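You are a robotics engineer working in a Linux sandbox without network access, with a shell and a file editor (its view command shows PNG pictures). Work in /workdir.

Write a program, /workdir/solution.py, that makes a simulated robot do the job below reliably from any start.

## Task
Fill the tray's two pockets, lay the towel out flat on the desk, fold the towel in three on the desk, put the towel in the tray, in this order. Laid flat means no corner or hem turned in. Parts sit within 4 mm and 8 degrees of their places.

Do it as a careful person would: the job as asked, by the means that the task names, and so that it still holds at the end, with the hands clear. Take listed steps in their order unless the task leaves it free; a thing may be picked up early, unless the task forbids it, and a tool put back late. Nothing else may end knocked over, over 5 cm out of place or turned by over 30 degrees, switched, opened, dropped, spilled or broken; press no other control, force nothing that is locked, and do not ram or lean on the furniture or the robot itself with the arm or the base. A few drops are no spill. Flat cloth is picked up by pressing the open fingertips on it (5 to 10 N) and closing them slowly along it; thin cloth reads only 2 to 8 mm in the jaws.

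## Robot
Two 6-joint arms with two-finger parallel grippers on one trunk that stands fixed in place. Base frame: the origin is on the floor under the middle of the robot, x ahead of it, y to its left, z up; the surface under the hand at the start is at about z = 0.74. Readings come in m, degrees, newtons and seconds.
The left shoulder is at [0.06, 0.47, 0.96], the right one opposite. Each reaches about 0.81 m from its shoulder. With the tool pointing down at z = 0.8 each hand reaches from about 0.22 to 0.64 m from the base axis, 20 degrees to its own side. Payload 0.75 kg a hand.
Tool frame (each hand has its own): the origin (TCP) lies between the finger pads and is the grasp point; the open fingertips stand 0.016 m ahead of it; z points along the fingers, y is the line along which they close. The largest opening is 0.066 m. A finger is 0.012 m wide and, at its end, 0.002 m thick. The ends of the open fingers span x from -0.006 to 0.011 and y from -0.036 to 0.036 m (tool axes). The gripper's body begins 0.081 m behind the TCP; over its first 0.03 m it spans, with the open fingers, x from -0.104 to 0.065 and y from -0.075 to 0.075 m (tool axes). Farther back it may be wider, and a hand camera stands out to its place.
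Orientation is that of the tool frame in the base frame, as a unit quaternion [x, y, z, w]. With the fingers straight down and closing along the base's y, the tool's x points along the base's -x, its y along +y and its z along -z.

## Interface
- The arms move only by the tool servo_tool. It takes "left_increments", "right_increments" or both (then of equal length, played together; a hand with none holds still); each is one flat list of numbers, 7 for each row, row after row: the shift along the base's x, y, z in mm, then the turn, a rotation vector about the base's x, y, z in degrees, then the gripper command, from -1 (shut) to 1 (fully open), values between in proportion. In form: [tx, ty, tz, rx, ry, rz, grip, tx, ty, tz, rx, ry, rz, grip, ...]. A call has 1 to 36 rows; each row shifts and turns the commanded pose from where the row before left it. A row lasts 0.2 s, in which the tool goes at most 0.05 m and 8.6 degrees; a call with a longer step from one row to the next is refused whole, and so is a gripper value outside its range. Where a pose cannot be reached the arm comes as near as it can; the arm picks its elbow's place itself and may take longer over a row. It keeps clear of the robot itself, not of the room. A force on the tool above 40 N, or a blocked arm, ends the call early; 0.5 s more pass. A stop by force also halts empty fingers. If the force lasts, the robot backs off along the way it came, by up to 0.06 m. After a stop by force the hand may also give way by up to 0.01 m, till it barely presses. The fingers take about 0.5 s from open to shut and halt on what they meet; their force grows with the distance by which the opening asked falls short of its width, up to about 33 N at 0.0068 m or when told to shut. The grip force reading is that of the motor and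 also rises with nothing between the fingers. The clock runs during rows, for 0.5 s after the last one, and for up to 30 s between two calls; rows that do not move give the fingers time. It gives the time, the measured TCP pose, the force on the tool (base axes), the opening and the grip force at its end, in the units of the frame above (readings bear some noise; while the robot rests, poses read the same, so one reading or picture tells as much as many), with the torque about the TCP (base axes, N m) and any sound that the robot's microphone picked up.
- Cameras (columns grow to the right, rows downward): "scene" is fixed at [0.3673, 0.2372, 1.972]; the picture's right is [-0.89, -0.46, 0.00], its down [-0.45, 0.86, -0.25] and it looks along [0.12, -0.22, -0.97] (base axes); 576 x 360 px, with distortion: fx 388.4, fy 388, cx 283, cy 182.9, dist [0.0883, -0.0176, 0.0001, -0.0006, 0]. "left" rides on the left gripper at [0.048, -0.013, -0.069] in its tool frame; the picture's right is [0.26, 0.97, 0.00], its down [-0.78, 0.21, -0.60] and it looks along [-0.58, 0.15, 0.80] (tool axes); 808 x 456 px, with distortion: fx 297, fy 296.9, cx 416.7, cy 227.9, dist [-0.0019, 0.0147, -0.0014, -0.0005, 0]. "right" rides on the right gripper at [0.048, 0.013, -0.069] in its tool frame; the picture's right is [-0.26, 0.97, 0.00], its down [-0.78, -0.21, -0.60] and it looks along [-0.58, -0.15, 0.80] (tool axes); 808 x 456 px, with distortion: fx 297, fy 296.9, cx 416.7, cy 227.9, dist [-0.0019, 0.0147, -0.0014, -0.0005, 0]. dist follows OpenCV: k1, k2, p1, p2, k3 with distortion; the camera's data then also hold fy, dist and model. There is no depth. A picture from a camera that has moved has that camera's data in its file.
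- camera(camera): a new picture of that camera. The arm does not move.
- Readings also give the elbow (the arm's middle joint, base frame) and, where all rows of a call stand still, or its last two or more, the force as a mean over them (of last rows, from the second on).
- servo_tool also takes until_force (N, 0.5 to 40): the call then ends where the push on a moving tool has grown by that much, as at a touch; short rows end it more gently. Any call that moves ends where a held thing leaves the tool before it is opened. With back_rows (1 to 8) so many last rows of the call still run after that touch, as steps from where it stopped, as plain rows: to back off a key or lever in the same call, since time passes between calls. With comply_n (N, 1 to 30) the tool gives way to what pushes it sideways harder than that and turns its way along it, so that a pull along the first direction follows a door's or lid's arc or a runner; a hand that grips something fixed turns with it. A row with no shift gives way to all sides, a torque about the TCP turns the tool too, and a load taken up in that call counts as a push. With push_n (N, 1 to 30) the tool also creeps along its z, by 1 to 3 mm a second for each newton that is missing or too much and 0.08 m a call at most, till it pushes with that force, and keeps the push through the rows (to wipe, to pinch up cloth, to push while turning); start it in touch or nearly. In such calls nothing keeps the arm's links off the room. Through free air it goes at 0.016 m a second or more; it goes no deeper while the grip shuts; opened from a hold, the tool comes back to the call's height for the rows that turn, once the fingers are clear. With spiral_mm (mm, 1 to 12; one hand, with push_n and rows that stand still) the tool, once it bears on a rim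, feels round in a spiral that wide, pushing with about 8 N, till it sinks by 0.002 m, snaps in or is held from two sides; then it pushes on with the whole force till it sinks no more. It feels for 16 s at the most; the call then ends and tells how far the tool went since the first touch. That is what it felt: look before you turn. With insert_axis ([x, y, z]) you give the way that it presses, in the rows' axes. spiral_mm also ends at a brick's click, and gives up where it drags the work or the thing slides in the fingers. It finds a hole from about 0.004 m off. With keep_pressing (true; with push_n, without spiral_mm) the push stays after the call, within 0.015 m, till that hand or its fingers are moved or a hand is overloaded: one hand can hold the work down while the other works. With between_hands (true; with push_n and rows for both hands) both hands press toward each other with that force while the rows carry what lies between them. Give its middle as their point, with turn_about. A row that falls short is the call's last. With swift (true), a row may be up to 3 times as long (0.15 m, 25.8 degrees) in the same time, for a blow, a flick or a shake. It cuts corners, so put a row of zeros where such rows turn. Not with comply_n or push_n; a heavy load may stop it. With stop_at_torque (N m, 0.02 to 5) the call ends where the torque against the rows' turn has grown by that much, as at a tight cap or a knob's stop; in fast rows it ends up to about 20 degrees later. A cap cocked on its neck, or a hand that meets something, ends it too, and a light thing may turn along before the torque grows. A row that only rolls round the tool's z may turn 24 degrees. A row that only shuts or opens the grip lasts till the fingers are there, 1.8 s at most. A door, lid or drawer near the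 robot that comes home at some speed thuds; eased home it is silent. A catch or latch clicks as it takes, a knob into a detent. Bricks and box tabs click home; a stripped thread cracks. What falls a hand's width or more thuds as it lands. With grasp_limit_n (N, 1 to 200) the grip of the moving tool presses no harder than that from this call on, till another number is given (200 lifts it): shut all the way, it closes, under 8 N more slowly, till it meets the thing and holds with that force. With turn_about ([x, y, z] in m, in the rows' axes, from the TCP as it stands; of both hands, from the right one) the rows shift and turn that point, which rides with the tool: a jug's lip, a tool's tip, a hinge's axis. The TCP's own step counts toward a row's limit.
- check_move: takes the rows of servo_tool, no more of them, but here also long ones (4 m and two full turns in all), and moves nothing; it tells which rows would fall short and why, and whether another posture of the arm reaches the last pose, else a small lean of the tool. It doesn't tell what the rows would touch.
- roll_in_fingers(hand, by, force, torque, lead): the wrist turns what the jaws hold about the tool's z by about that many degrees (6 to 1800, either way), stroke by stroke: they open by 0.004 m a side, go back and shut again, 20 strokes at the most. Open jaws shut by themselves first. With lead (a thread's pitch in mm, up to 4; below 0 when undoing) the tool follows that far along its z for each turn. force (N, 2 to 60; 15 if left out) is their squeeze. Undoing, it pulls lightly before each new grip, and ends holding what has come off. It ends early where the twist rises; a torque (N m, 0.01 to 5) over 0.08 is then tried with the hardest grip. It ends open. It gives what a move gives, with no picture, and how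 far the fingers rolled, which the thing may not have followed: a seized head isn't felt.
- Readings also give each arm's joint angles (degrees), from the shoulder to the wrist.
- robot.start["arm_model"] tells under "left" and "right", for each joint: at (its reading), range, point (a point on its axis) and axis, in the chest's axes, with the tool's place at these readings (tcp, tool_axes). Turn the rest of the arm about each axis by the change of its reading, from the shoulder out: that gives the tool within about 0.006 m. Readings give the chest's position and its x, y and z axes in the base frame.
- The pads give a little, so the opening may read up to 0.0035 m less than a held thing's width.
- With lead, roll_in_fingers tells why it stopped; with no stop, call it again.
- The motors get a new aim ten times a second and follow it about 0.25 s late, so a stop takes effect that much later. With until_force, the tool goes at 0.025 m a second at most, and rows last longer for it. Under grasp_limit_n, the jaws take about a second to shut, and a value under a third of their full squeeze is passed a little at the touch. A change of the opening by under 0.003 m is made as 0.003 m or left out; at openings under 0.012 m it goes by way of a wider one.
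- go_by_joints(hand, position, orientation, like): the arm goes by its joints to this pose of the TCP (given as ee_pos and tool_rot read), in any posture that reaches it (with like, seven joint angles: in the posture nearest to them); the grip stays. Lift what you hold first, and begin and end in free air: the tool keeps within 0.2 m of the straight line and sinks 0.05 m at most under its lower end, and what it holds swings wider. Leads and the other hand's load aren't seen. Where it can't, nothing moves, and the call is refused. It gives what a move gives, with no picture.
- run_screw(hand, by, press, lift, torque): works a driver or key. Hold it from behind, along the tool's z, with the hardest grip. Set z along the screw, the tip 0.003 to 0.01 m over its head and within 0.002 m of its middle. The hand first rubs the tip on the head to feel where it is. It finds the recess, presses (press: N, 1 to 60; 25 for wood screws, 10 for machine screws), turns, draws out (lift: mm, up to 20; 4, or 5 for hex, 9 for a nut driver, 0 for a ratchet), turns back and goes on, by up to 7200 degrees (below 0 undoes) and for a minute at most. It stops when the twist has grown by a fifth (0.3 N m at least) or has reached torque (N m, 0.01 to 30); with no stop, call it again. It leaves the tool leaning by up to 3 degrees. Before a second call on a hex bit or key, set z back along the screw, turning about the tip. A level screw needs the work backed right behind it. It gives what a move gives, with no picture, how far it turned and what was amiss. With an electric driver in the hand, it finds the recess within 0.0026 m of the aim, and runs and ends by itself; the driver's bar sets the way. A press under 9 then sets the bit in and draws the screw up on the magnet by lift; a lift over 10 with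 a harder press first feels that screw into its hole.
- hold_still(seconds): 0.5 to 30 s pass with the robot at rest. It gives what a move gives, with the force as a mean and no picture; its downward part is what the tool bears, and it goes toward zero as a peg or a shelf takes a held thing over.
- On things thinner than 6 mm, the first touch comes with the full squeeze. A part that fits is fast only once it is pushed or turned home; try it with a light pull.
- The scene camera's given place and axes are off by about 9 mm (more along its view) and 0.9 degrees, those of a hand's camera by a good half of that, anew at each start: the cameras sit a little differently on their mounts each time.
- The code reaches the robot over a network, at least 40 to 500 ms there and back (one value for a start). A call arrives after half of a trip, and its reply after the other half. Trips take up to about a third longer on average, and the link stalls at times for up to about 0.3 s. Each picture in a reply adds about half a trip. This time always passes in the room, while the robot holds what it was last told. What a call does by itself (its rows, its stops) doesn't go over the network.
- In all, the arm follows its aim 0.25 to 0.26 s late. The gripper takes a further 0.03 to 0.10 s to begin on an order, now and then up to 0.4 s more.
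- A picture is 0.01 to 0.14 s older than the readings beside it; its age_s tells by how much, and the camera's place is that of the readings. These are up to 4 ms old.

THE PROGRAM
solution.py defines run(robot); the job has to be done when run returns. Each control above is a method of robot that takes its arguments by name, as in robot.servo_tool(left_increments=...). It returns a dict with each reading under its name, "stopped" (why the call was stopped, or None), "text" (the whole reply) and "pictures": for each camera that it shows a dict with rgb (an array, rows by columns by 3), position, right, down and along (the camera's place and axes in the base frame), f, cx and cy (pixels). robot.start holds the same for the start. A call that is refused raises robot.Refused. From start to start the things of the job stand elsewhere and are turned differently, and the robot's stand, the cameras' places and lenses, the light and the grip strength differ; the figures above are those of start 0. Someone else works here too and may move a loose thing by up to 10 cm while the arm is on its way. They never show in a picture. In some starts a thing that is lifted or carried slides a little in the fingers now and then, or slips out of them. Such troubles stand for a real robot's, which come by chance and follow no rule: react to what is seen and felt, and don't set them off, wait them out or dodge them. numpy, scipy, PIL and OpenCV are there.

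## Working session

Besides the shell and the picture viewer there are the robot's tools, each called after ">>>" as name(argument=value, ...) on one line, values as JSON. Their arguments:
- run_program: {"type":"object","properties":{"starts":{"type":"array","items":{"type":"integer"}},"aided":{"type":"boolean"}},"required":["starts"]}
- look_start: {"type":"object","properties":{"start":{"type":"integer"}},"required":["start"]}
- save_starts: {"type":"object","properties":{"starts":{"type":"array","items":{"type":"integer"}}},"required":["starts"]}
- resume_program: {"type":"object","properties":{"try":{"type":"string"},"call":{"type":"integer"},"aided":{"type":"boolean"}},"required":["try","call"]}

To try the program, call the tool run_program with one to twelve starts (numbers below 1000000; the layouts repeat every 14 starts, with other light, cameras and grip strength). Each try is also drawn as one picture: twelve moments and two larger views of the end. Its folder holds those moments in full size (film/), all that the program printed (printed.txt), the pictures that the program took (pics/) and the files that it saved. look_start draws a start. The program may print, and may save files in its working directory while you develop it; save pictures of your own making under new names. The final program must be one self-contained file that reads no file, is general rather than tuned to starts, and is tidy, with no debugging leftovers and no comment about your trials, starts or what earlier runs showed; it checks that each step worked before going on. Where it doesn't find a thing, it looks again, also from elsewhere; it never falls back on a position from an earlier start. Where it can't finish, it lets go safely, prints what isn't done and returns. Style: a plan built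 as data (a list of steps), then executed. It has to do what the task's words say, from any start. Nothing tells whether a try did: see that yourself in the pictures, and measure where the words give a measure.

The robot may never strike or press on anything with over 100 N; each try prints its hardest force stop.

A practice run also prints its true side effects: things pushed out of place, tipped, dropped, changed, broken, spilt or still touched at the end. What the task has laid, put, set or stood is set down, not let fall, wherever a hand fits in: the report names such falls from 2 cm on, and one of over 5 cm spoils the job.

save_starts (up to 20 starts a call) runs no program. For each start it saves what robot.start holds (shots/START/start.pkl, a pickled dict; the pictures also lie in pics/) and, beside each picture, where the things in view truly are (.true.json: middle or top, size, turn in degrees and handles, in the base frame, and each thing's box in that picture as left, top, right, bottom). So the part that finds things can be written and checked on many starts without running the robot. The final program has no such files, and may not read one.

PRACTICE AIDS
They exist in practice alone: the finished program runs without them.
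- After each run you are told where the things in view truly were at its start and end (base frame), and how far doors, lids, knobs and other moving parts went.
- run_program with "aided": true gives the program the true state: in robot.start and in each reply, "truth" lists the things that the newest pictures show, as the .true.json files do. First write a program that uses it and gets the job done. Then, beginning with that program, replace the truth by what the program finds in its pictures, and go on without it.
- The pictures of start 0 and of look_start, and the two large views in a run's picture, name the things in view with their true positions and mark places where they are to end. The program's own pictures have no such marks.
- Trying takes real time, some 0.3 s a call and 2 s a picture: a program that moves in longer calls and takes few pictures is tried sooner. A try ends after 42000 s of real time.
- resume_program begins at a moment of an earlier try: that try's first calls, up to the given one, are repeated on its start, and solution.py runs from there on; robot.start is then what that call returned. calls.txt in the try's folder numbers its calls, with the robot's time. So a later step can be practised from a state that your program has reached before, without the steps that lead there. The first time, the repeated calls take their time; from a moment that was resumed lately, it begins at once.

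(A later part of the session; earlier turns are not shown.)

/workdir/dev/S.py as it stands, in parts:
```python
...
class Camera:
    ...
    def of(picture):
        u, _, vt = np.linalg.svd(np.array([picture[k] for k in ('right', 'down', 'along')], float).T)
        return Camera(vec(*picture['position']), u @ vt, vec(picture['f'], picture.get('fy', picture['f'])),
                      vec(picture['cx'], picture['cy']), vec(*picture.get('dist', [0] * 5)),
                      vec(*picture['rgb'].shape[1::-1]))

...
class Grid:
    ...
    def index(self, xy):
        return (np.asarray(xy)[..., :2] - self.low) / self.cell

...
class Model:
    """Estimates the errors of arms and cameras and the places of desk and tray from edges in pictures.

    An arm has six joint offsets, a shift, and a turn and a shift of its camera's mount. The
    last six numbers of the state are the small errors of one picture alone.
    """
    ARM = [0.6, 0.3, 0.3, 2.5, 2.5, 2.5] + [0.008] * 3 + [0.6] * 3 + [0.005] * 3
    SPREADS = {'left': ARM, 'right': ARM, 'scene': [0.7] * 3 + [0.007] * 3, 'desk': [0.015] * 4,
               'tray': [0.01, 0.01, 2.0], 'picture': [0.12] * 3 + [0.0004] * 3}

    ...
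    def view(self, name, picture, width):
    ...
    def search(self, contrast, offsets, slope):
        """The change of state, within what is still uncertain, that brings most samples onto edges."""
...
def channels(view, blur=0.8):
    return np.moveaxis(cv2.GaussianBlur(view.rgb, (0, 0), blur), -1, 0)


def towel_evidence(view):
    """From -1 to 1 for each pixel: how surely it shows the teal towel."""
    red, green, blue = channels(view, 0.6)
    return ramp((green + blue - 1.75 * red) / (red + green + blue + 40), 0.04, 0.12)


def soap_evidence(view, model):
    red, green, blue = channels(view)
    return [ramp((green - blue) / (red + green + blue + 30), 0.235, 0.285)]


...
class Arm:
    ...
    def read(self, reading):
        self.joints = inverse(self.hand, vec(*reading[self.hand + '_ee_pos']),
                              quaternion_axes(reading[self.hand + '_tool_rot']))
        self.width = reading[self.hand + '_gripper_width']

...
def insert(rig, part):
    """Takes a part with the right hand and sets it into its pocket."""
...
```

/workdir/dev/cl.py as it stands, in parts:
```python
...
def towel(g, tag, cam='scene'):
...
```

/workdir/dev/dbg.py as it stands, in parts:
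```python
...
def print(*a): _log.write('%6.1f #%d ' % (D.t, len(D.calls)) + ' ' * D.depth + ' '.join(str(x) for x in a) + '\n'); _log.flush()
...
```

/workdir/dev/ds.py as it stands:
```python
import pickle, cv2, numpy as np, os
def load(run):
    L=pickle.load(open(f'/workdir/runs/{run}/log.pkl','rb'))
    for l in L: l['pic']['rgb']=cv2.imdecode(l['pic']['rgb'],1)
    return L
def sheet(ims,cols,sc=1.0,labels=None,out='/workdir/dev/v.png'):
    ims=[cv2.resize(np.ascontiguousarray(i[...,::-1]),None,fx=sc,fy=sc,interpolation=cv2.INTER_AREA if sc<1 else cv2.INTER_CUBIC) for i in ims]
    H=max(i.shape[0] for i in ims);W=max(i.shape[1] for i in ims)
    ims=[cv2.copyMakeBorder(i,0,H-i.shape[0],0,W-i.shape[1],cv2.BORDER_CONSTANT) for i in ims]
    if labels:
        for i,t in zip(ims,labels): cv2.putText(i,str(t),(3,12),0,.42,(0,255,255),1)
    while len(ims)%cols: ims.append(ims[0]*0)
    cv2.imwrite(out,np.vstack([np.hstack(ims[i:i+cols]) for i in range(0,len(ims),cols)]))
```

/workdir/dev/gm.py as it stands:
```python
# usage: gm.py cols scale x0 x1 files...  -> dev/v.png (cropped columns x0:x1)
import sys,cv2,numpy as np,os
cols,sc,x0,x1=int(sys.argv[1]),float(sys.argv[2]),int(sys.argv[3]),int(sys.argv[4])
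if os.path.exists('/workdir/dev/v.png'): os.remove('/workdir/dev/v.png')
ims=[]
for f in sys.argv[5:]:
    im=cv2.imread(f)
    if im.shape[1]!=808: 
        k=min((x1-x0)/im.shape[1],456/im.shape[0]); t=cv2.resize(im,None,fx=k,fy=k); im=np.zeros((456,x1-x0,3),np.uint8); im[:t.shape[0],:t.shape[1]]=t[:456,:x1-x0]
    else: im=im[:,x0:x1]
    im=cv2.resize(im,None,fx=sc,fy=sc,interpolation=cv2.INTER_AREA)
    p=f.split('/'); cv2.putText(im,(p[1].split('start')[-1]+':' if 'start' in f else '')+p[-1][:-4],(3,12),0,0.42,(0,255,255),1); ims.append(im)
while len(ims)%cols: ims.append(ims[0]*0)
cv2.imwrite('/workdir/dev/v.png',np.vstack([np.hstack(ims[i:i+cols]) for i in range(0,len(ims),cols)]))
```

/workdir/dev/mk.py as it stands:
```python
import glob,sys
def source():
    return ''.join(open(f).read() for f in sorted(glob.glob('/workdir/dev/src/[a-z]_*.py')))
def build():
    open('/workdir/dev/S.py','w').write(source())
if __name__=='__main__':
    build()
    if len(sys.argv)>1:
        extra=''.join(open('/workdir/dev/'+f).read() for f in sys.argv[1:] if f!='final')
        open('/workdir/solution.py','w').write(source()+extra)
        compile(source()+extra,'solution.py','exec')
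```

```bash
cd /workdir && for s in 1 2 3 4 6 7 8 9; do echo "== $s $(head -1 runs/008_start$s/log.txt)"; grep -E "shut|held|pressed|stopped" runs/008_start$s/log.txt | python3 -c "
import sys,re
o=[]
for l in sys.stdin:
    if 'pressed' in l:
        m=re.search(r'(left|right) \[(.*?)\].*F \[(.*?)\]',l); o.append('p%s(z%.0f F%s)'%(m[1][0],1000*float(m[2].split(',')[2])-740,m[3].split(',')[2].strip()))
    elif 'shut' in l:
        m=re.search(r'(left|right).* w (\S+) (\S+)',l); o.append('%s=%.1f'%(m[1][0].upper(),1000*float(m[2])))
    elif 'held' in l and 'stopped' not in l:
        w=l.split(); o.append('[%s %.0f %.1f]'%(w[1][0],1000*float(w[2]),1000*float(w[3])))
    else: o.append('STOP')
print(' '.join(o))"; grep -E "^(tail|laid|flat1|fold|pulled)" runs/008_start$s/log.txt | cut -c1-170; done
```

```text
== 1 VAR (0.025, 0.5, 0.0)
pl(z19 F14.9) L=4.5 pr(z17 F9.0) R=7.2 [l 23 4.1] [r 14 6.5] pr(z20 F9.9) R=3.4 STOP [l 23 4.1] [r 189 0.0]
tail t 19.1 open 0.27 top 0.972 [[0.405, 0.055, 0.748], [0.363, 0.143, 0.743], [0.551, 0.293, 0.959], [0.528, 0.335, 0.75]] sides [0.098 0.323 0.214 0.306]
laid t 36.1 open 0.61 top 0.815 [[0.645, -0.182, 0.745], [0.393, -0.074, 0.748], [0.604, 0.205, 0.805], [0.441, 0.127, 0.743]] sides [0.274 0.354 0.191 0.37 ]
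== 2 VAR (0.02, 0.0, 1.0)
pl(z18 F9.9) L=8.0 pr(z18 F7.1) R=4.3 [l 25 6.6] [r 23 4.3] pr(z22 F11.2) R=4.3 [l 23 6.9] [r 20 4.2] pl(z19 F9.6) pr(z22 F4.5) L=3.6 R=0.0 [l 25 3.4] [r 271 0.0]
tail t 19.1 open 0.29 top 0.956 [[0.336, -0.016, 0.762], [0.51, 0.162, 0.769], [0.547, 0.297, 0.948], [0.52, 0.307, 0.743]] sides [0.249 0.227 0.207 0.372]
laid t 41.7 open 0.56 top 0.798 [[0.644, -0.216, 0.754], [0.406, -0.091, 0.743], [0.601, 0.212, 0.791], [0.41, 0.116, 0.743]] sides [0.269 0.364 0.219 0.406]
flat1 t 62.8 open 0.92 top 0.769 [[0.316, -0.115, 0.743], [0.325, 0.164, 0.743], [0.69, 0.155, 0.758], [0.731, -0.091, 0.75]] sides [0.279 0.365 0.25  0.416]
== 3 VAR (0.025, 0.5, 0.0)
pl(z20 F11.4) L=4.3 pr(z24 F16.3) R=2.7 [l 39 4.3] [r 17 2.7] pr(z32 F12.6) R=3.2 [l 38 4.6] [r 151 3.2]
tail t 24.2 open 0.28 top 0.97 [[0.413, 0.085, 0.743], [0.447, 0.148, 0.75], [0.559, 0.287, 0.939], [0.456, 0.255, 0.751]] sides [0.072 0.26  0.217 0.176]
laid t 47.4 open 0.49 top 0.814 [[0.629, -0.174, 0.743], [0.381, -0.052, 0.743], [0.613, 0.203, 0.783], [0.453, 0.134, 0.743]] sides [0.276 0.347 0.179 0.355]
== 4 VAR (0.02, 0.0, 1.0)
pl(z20 F11.7) L=5.0 pr(z18 F3.8) R=3.9 [l 28 5.0] [r 15 3.1] pr(z14 F14.4) R=0.6 [l 34 5.0] [r 199 0.6]
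tail t 18.9 open 0.29 top 0.963 [[0.418, 0.035, 0.743], [0.463, 0.092, 0.748], [0.546, 0.306, 0.934], [0.457, 0.225, 0.775]] sides [0.073 0.295 0.199 0.197]
laid t 37.5 open 0.51 top 0.808 [[0.627, -0.2, 0.747], [0.652, -0.124, 0.743], [0.598, 0.226, 0.78], [0.396, 0.117, 0.743]] sides [0.08  0.356 0.232 0.392]
== 6 VAR corner
pl(z21 F15.3) L=3.6 pr(z18 F10.9) R=3.0 [l 30 3.3] [r 8 3.0] pr(z20 F12.9) R=3.9 [l 31 3.3] [r 17 3.9] pl(z18 F9.8) pr(z17 F1.2) L=3.9 R=4.2 [l 23 3.9] [r 16 4.2] pl(z18 F12.3) pr(z22 F1.7) L=3.6 R=3.9 [l 18 3.3] [r 24 3.9] pl(z23 F15.2) pr(z20 F8.1) L=2.1 R=2.4 pr(z24 F9.9) R=10.5
tail t 21.1 open 0.36 top 0.976 [[0.372, 0.039, 0.746], [0.454, 0.099, 0.749], [0.548, 0.296, 0.944], [0.473, 0.377, 0.75]] sides [0.102 0.293 0.223 0.353]
laid t 46.8 open 0.47 top 0.818 [[0.622, -0.199, 0.752], [0.604, -0.116, 0.743], [0.602, 0.211, 0.789], [0.393, 0.132, 0.743]] sides [0.085 0.33  0.228 0.403]
flat1 t 76.5 open 0.73 top 0.777 [[0.374, -0.097, 0.743], [0.379, 0.18, 0.743], [0.654, 0.161, 0.755], [0.677, -0.097, 0.755]] sides [0.277 0.276 0.259 0.303]
pulled t 124.6 open 0.73 top 0.928 [[0.23, -0.122, 0.905], [0.234, 0.137, 0.907], [0.545, 0.145, 0.743], [0.547, -0.133, 0.75]] sides [0.259 0.352 0.278 0.353]
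fold1 t 137.7 open 0.61 top 0.759 [[0.463, -0.125, 0.754], [0.461, 0.147, 0.75], [0.545, 0.145, 0.743], [0.547, -0.133, 0.75]] sides [0.272 0.084 0.278 0.084]
fold2 t 158.4 open 0.33 top 0.776 [[0.377, -0.127, 0.754], [0.369, 0.146, 0.754], [0.273, 0.142, 0.743], [0.269, -0.133, 0.745]] sides [0.273 0.097 0.275 0.109]
== 7 VAR (0.035, 0.5, 1.0)
pl(z18 F12.3) L=8.0 pr(z20 F5.2) R=4.1 [l 23 6.7] [r 21 4.1] pr(z22 F10.0) R=4.3 [l 17 7.8] [r 20 4.3] pl(z22 F14.9) pr(z21 F6.3) L=4.1 R=4.0 [l 21 3.8] [r 25 4.0] pl(z22 F7.9) pr(z21 F3.7) L=4.2 R=4.2 [l 26 4.1] [r 24 4.1] pl(z21 F8.7) pr(z20 F7.5) L=4.1 R=2.8 pr(z25 F11.8) R=7.6
tail t 18.8 open 0.37 top 0.953 [[0.319, 0.004, 0.743], [0.435, 0.146, 0.743], [0.552, 0.298, 0.953], [0.539, 0.339, 0.743]] sides [0.183 0.284 0.214 0.401]
laid t 41.6 open 0.55 top 0.802 [[0.611, -0.208, 0.757], [0.388, -0.082, 0.743], [0.606, 0.215, 0.802], [0.405, 0.146, 0.744]] sides [0.257 0.373 0.22  0.41 ]
flat1 t 68.7 open 0.97 top 0.76 [[0.339, -0.152, 0.745], [0.327, 0.128, 0.744], [0.731, 0.157, 0.743], [0.747, -0.094, 0.758]] sides [0.28  0.405 0.252 0.412]
pulled t 101.0 open 0.75 top 0.922 [[0.241, -0.129, 0.908], [0.241, 0.15, 0.907], [0.547, 0.151, 0.743], [0.544, -0.124, 0.75]] sides [0.279 0.347 0.275 0.342]
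fold1 t 109.0 open 0.65 top 0.761 [[0.429, -0.125, 0.761], [0.429, 0.148, 0.756], [0.547, 0.151, 0.743], [0.544, -0.124, 0.75]] sides [0.273 0.119 0.275 0.116]
fold2 t 126.1 open 0.34 top 0.774 [[0.37, -0.126, 0.754], [0.364, 0.148, 0.755], [0.26, 0.154, 0.747], [0.254, -0.121, 0.743]] sides [0.274 0.104 0.275 0.117]
== 8 VAR (0.025, 0.5, 0.0)
pl(z18 F10.6) L=4.5 pr(z18 F5.8) R=4.7 [l 27 4.5] [r 13 4.5] pr(z20 F11.0) R=4.3 [l 26 4.5] [r 17 4.0] pl(z20 F9.7) pr(z20 F3.6) L=2.2 R=5.5 [l 12 2.2] [r 24 5.3] pl(z19 F6.8) pr(z23 F2.7) L=2.5 R=0.0 [l 9 2.5] [r 216 0.0]
tail t 19.9 open 0.39 top 0.961 [[0.38, 0.023, 0.743], [0.458, 0.135, 0.743], [0.55, 0.297, 0.949], [0.517, 0.329, 0.743]] sides [0.136 0.278 0.211 0.335]
laid t 39.1 open 0.51 top 0.809 [[0.595, -0.2, 0.744], [0.534, -0.115, 0.743], [0.608, 0.211, 0.794], [0.389, 0.123, 0.744]] sides [0.105 0.338 0.241 0.383]
flat1 t 75.4 open 0.91 top 0.777 [[0.317, -0.108, 0.745], [0.344, 0.169, 0.744], [0.719, 0.152, 0.752], [0.732, -0.096, 0.749]] sides [0.278 0.375 0.248 0.415]
pulled t 122.2 open 0.88 top 0.918 [[0.166, -0.043, 0.743], [0.242, 0.148, 0.918], [0.6, 0.181, 0.743], [0.58, -0.096, 0.749]] sides [0.27  0.4   0.278 0.417]
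== 9 VAR (0.02, 0.0, 1.0)
pl(z19 F11.2) L=4.1 pr(z23 F13.1) R=2.9 [l 28 4.1] [r 9 2.6] pr(z25 F12.5) R=4.1 [l 27 3.5] [r 21 4.1] pl(z21 F17.3) pr(z23 F7.3) L=2.3 R=2.9 [l 13 2.3] [r 22 2.9] pl(z21 F5.2) pr(z22 F9.9) L=1.2 R=3.5 [l 12 1.2] [r 22 3.5] pl(z22 F7.1) pr(z23 F9.2) L=2.9 R=3.2 pr(z26 F13.4) R=7.8
tail t 23.9 open 0.29 top 0.98 [[0.394, 0.071, 0.744], [0.462, 0.169, 0.743], [0.55, 0.296, 0.948], [0.552, 0.292, 0.757]] sides [0.119 0.257 0.191 0.272]
laid t 42.5 open 0.42 top 0.82 [[0.601, -0.192, 0.744], [0.479, -0.084, 0.745], [0.604, 0.213, 0.791], [0.397, 0.145, 0.743]] sides [0.163 0.325 0.223 0.394]
flat1 t 69.8 open 0.82 top 0.77 [[0.346, -0.098, 0.749], [0.376, 0.173, 0.743], [0.691, 0.166, 0.761], [0.679, -0.102, 0.751]] sides [0.273 0.316 0.268 0.333]
pulled t 100.6 open 0.79 top 0.918 [[0.246, -0.131, 0.914], [0.238, 0.139, 0.918], [0.566, 0.152, 0.743], [0.564, -0.125, 0.748]] sides [0.27  0.372 0.277 0.359]
fold1 t 108.7 open 0.65 top 0.759 [[0.454, -0.12, 0.753], [0.438, 0.147, 0.75], [0.566, 0.152, 0.743], [0.564, -0.125, 0.748]] sides [0.267 0.128 0.277 0.11 ]
fold2 t 124.8 open 0.34 top 0.774 [[0.38, -0.12, 0.761], [0.384, 0.15, 0.754], [0.285, 0.15, 0.744], [0.279, -0.123, 0.745]] sides [0.27  0.1   0.273 0.102]
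```

```bash
cd /workdir && ls runs/008_start7/pics/*.png | xargs -n1 basename | tr '\n' ' '; python3 dev/gm.py 4 0.45 0 808 runs/008_start7/pics/0{37_left,42_left,46_left,52_left,55_left,64_left,70_left,73_left,74_right,78_left,82_left,86_left,89_left,94_right,97_right}.png runs/008_start7/pics/107_right.png
```

```text
000_left.png 000_right.png 000_scene.png 011_right.png 012_scene.png 019_scene.png 024_right.png 025_scene.png 032_scene.png 037_left.png 038_right.png 039_scene.png 042_left.png 043_right.png 046_left.png 047_right.png 049_scene.png 051_left.png 055_left.png 056_right.png 057_scene.png 060_left.png 061_right.png 064_left.png 065_right.png 067_scene.png 069_left.png 073_left.png 074_right.png 075_scene.png 078_left.png 079_right.png 082_left.png 083_right.png 085_left.png 089_left.png 090_right.png 091_scene.png 094_right.png 097_right.png 099_left.png 100_scene.png 103_left.png 107_right.png 108_scene.png [ WARN:0@0.121] global loadsave.cpp:275 findDecoder imread_('runs/008_start7/pics/052_left.png'): can't open/read file: check file path/integrity
Traceback (most recent call last):
  File "/workdir/dev/gm.py", line 8, in <module>
    if im.shape[1]!=808:
       ^^^^^^^^
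AttributeError: 'NoneType' object has no attribute 'shape'
```

```bash
cd /workdir && python3 dev/gm.py 4 0.47 0 808 runs/008_start7/pics/0{37_left,42_left,46_left,51_left,55_left,64_left,69_left,73_left,78_left,82_left,85_left,89_left,94_right,97_right,99_left}.png runs/008_start7/pics/107_right.png
```

```text
(no output)
```

View /workdir/dev/v.png

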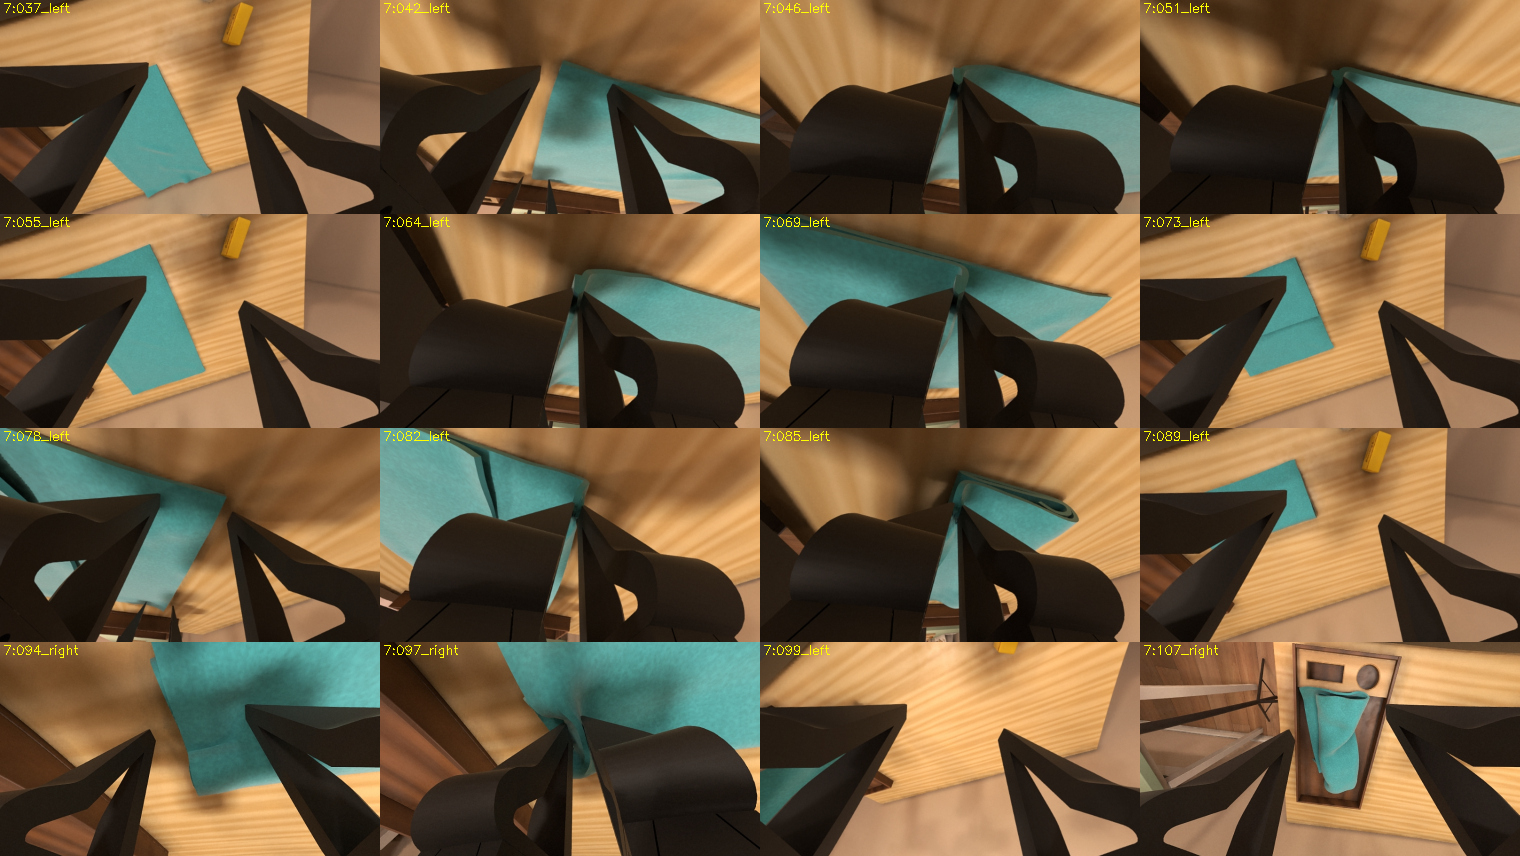

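```bash
cd /workdir
cat > dev/t7.py <<'EOF'
import sys,pickle,json,glob; sys.path.insert(0,'/workdir/dev')
import mk; mk.build()
from S import *
from ds import sheet
ims=[]
for s in range(0,20): print(s, np.round(json.load(open(f'/workdir/shots/{s}/pics/000_scene.json'))['position'],2), end='; ')
for f in sys.argv[1:]:
    p=json.load(open(f.replace('.png','.json'))); p['rgb']=cv2.imread(f)[...,::-1]; name=f.split('_')[-1][:-4]
    st=pickle.load(open('/workdir/shots/%s/start.pkl'%f.split('start')[1].split('/')[0],'rb')); m=Model(st); m.view(name,st['pictures'][name],0.066)
    v=m.view(name,p,0.066); e=towel_evidence(v)
    ims.append(np.clip(v.rgb,0,255).astype(np.uint8)); ims.append(np.stack([np.maximum(-e,0),np.maximum(e,0),0*e],-1).__mul__(255).astype(np.uint8))
sheet(ims,4,0.47)
EOF
python3 - <<'EOF'
p='/workdir/dev/src/c_parts_sight.py'; s=open(p).read()
a=s.index('def towel_evidence'); b=s.index('def soap_evidence')
s=s[:a]+'''def towel_evidence(view):
    """From -1 to 1 for each pixel: how surely it shows the teal towel. The robot's dark grey tells nothing."""
    red, green, blue = channels(view, 0.5)
    teal = (green + blue - 1.7 * red) / (red + green + blue + 40)
    return np.clip((teal - 0.04) / 0.12, 0, 1) + np.clip((teal + 0.04) / 0.12, -1, 0)


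'''+s[b:]
open(p,'w').write(s)
EOF
python3 dev/t7.py runs/008_start7/pics/{025_scene,057_scene,082_left,107_right}.png runs/008_start8/pics/{024_right,039_scene}.png runs/008_start6/pics/{024_right,012_scene}.png
```

```text
0 [0.37 0.24 1.97]; 1 [0.3  0.05 1.99]; 2 [0.63 0.26 1.94]; 3 [ 0.66 -0.25  1.93]; 4 [ 0.02 -0.2   2.25]; 5 [ 0.51 -0.02  1.98]; 6 [0.51 0.45 2.26]; 7 [ 0.1  -0.34  1.91]; 8 [ 0.48 -0.37  2.28]; 9 [ 0.54 -0.25  1.95]; 10 [ 0.26 -0.29  1.93]; 11 [0.23 0.04 1.97]; 12 [0.57 0.3  2.3 ]; 13 [ 0.48 -0.33  1.94]; 14 [0.33 0.06 2.  ]; 15 [ 0.48 -0.39  1.92]; 16 [ 0.41 -0.49  2.25]; 17 [ 0.54 -0.1   1.98]; 18 [ 0.21 -0.38  2.26]; 19 [0.22 0.27 1.93]; 
```

View /workdir/dev/v.png

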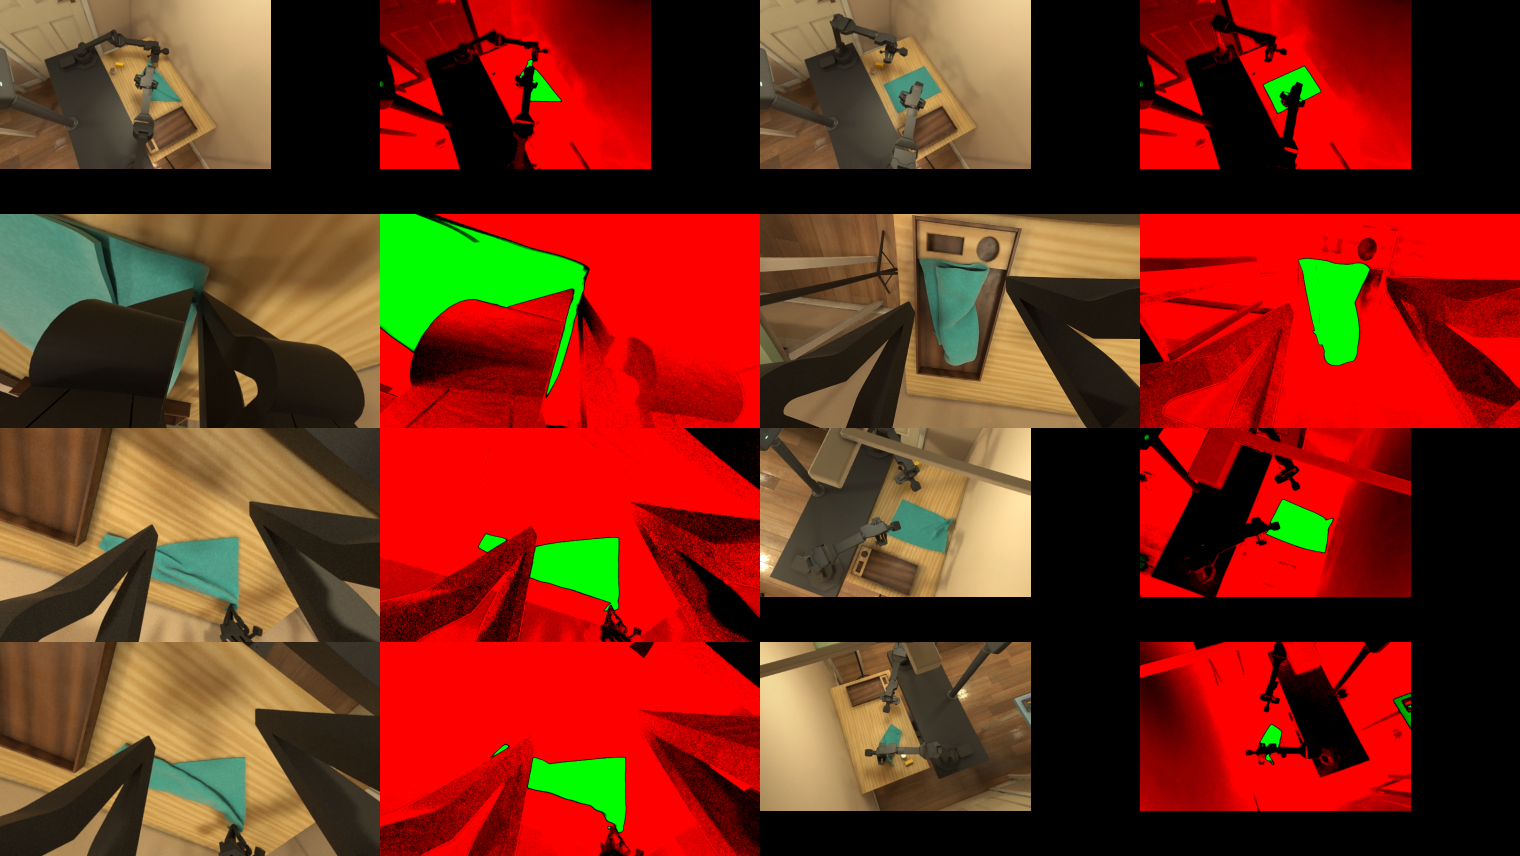

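```bash
cd /workdir; ls; ls dev dev/src; wc -l dev/src/*
```

```text
dev
pics
runs
shots
solution.py
start0
dev:
S.py
cl.py
dbg.py
ds.py
e1.py
e2.py
e3.py
e4.py
e5.py
e6.py
e7.py
fit.py
fit1.pkl
fit2.pkl
fit3.py
fit4.py
fitv.py
fr.py
gm.py
lg.py
lib0.py
m_left_a.png
m_left_b.png
m_right_a.png
m_right_b.png
m_scene_a.png
m_scene_b.png
mk.py
mock.py
mont.py
ov.py
pm.py
runmock.py
src
t1.py
t2.py
t3.py
t4.py
t5.py
t6.py
t7.py
v.png
x1.py

dev/src:
a_geometry.py
b_model.py
c_parts_sight.py
d_rig.py
e_parts.py
z_plan.py
  194 dev/src/a_geometry.py
  346 dev/src/b_model.py
  189 dev/src/c_parts_sight.py
  225 dev/src/d_rig.py
  302 dev/src/e_parts.py
   56 dev/src/z_plan.py
 1312 total
```

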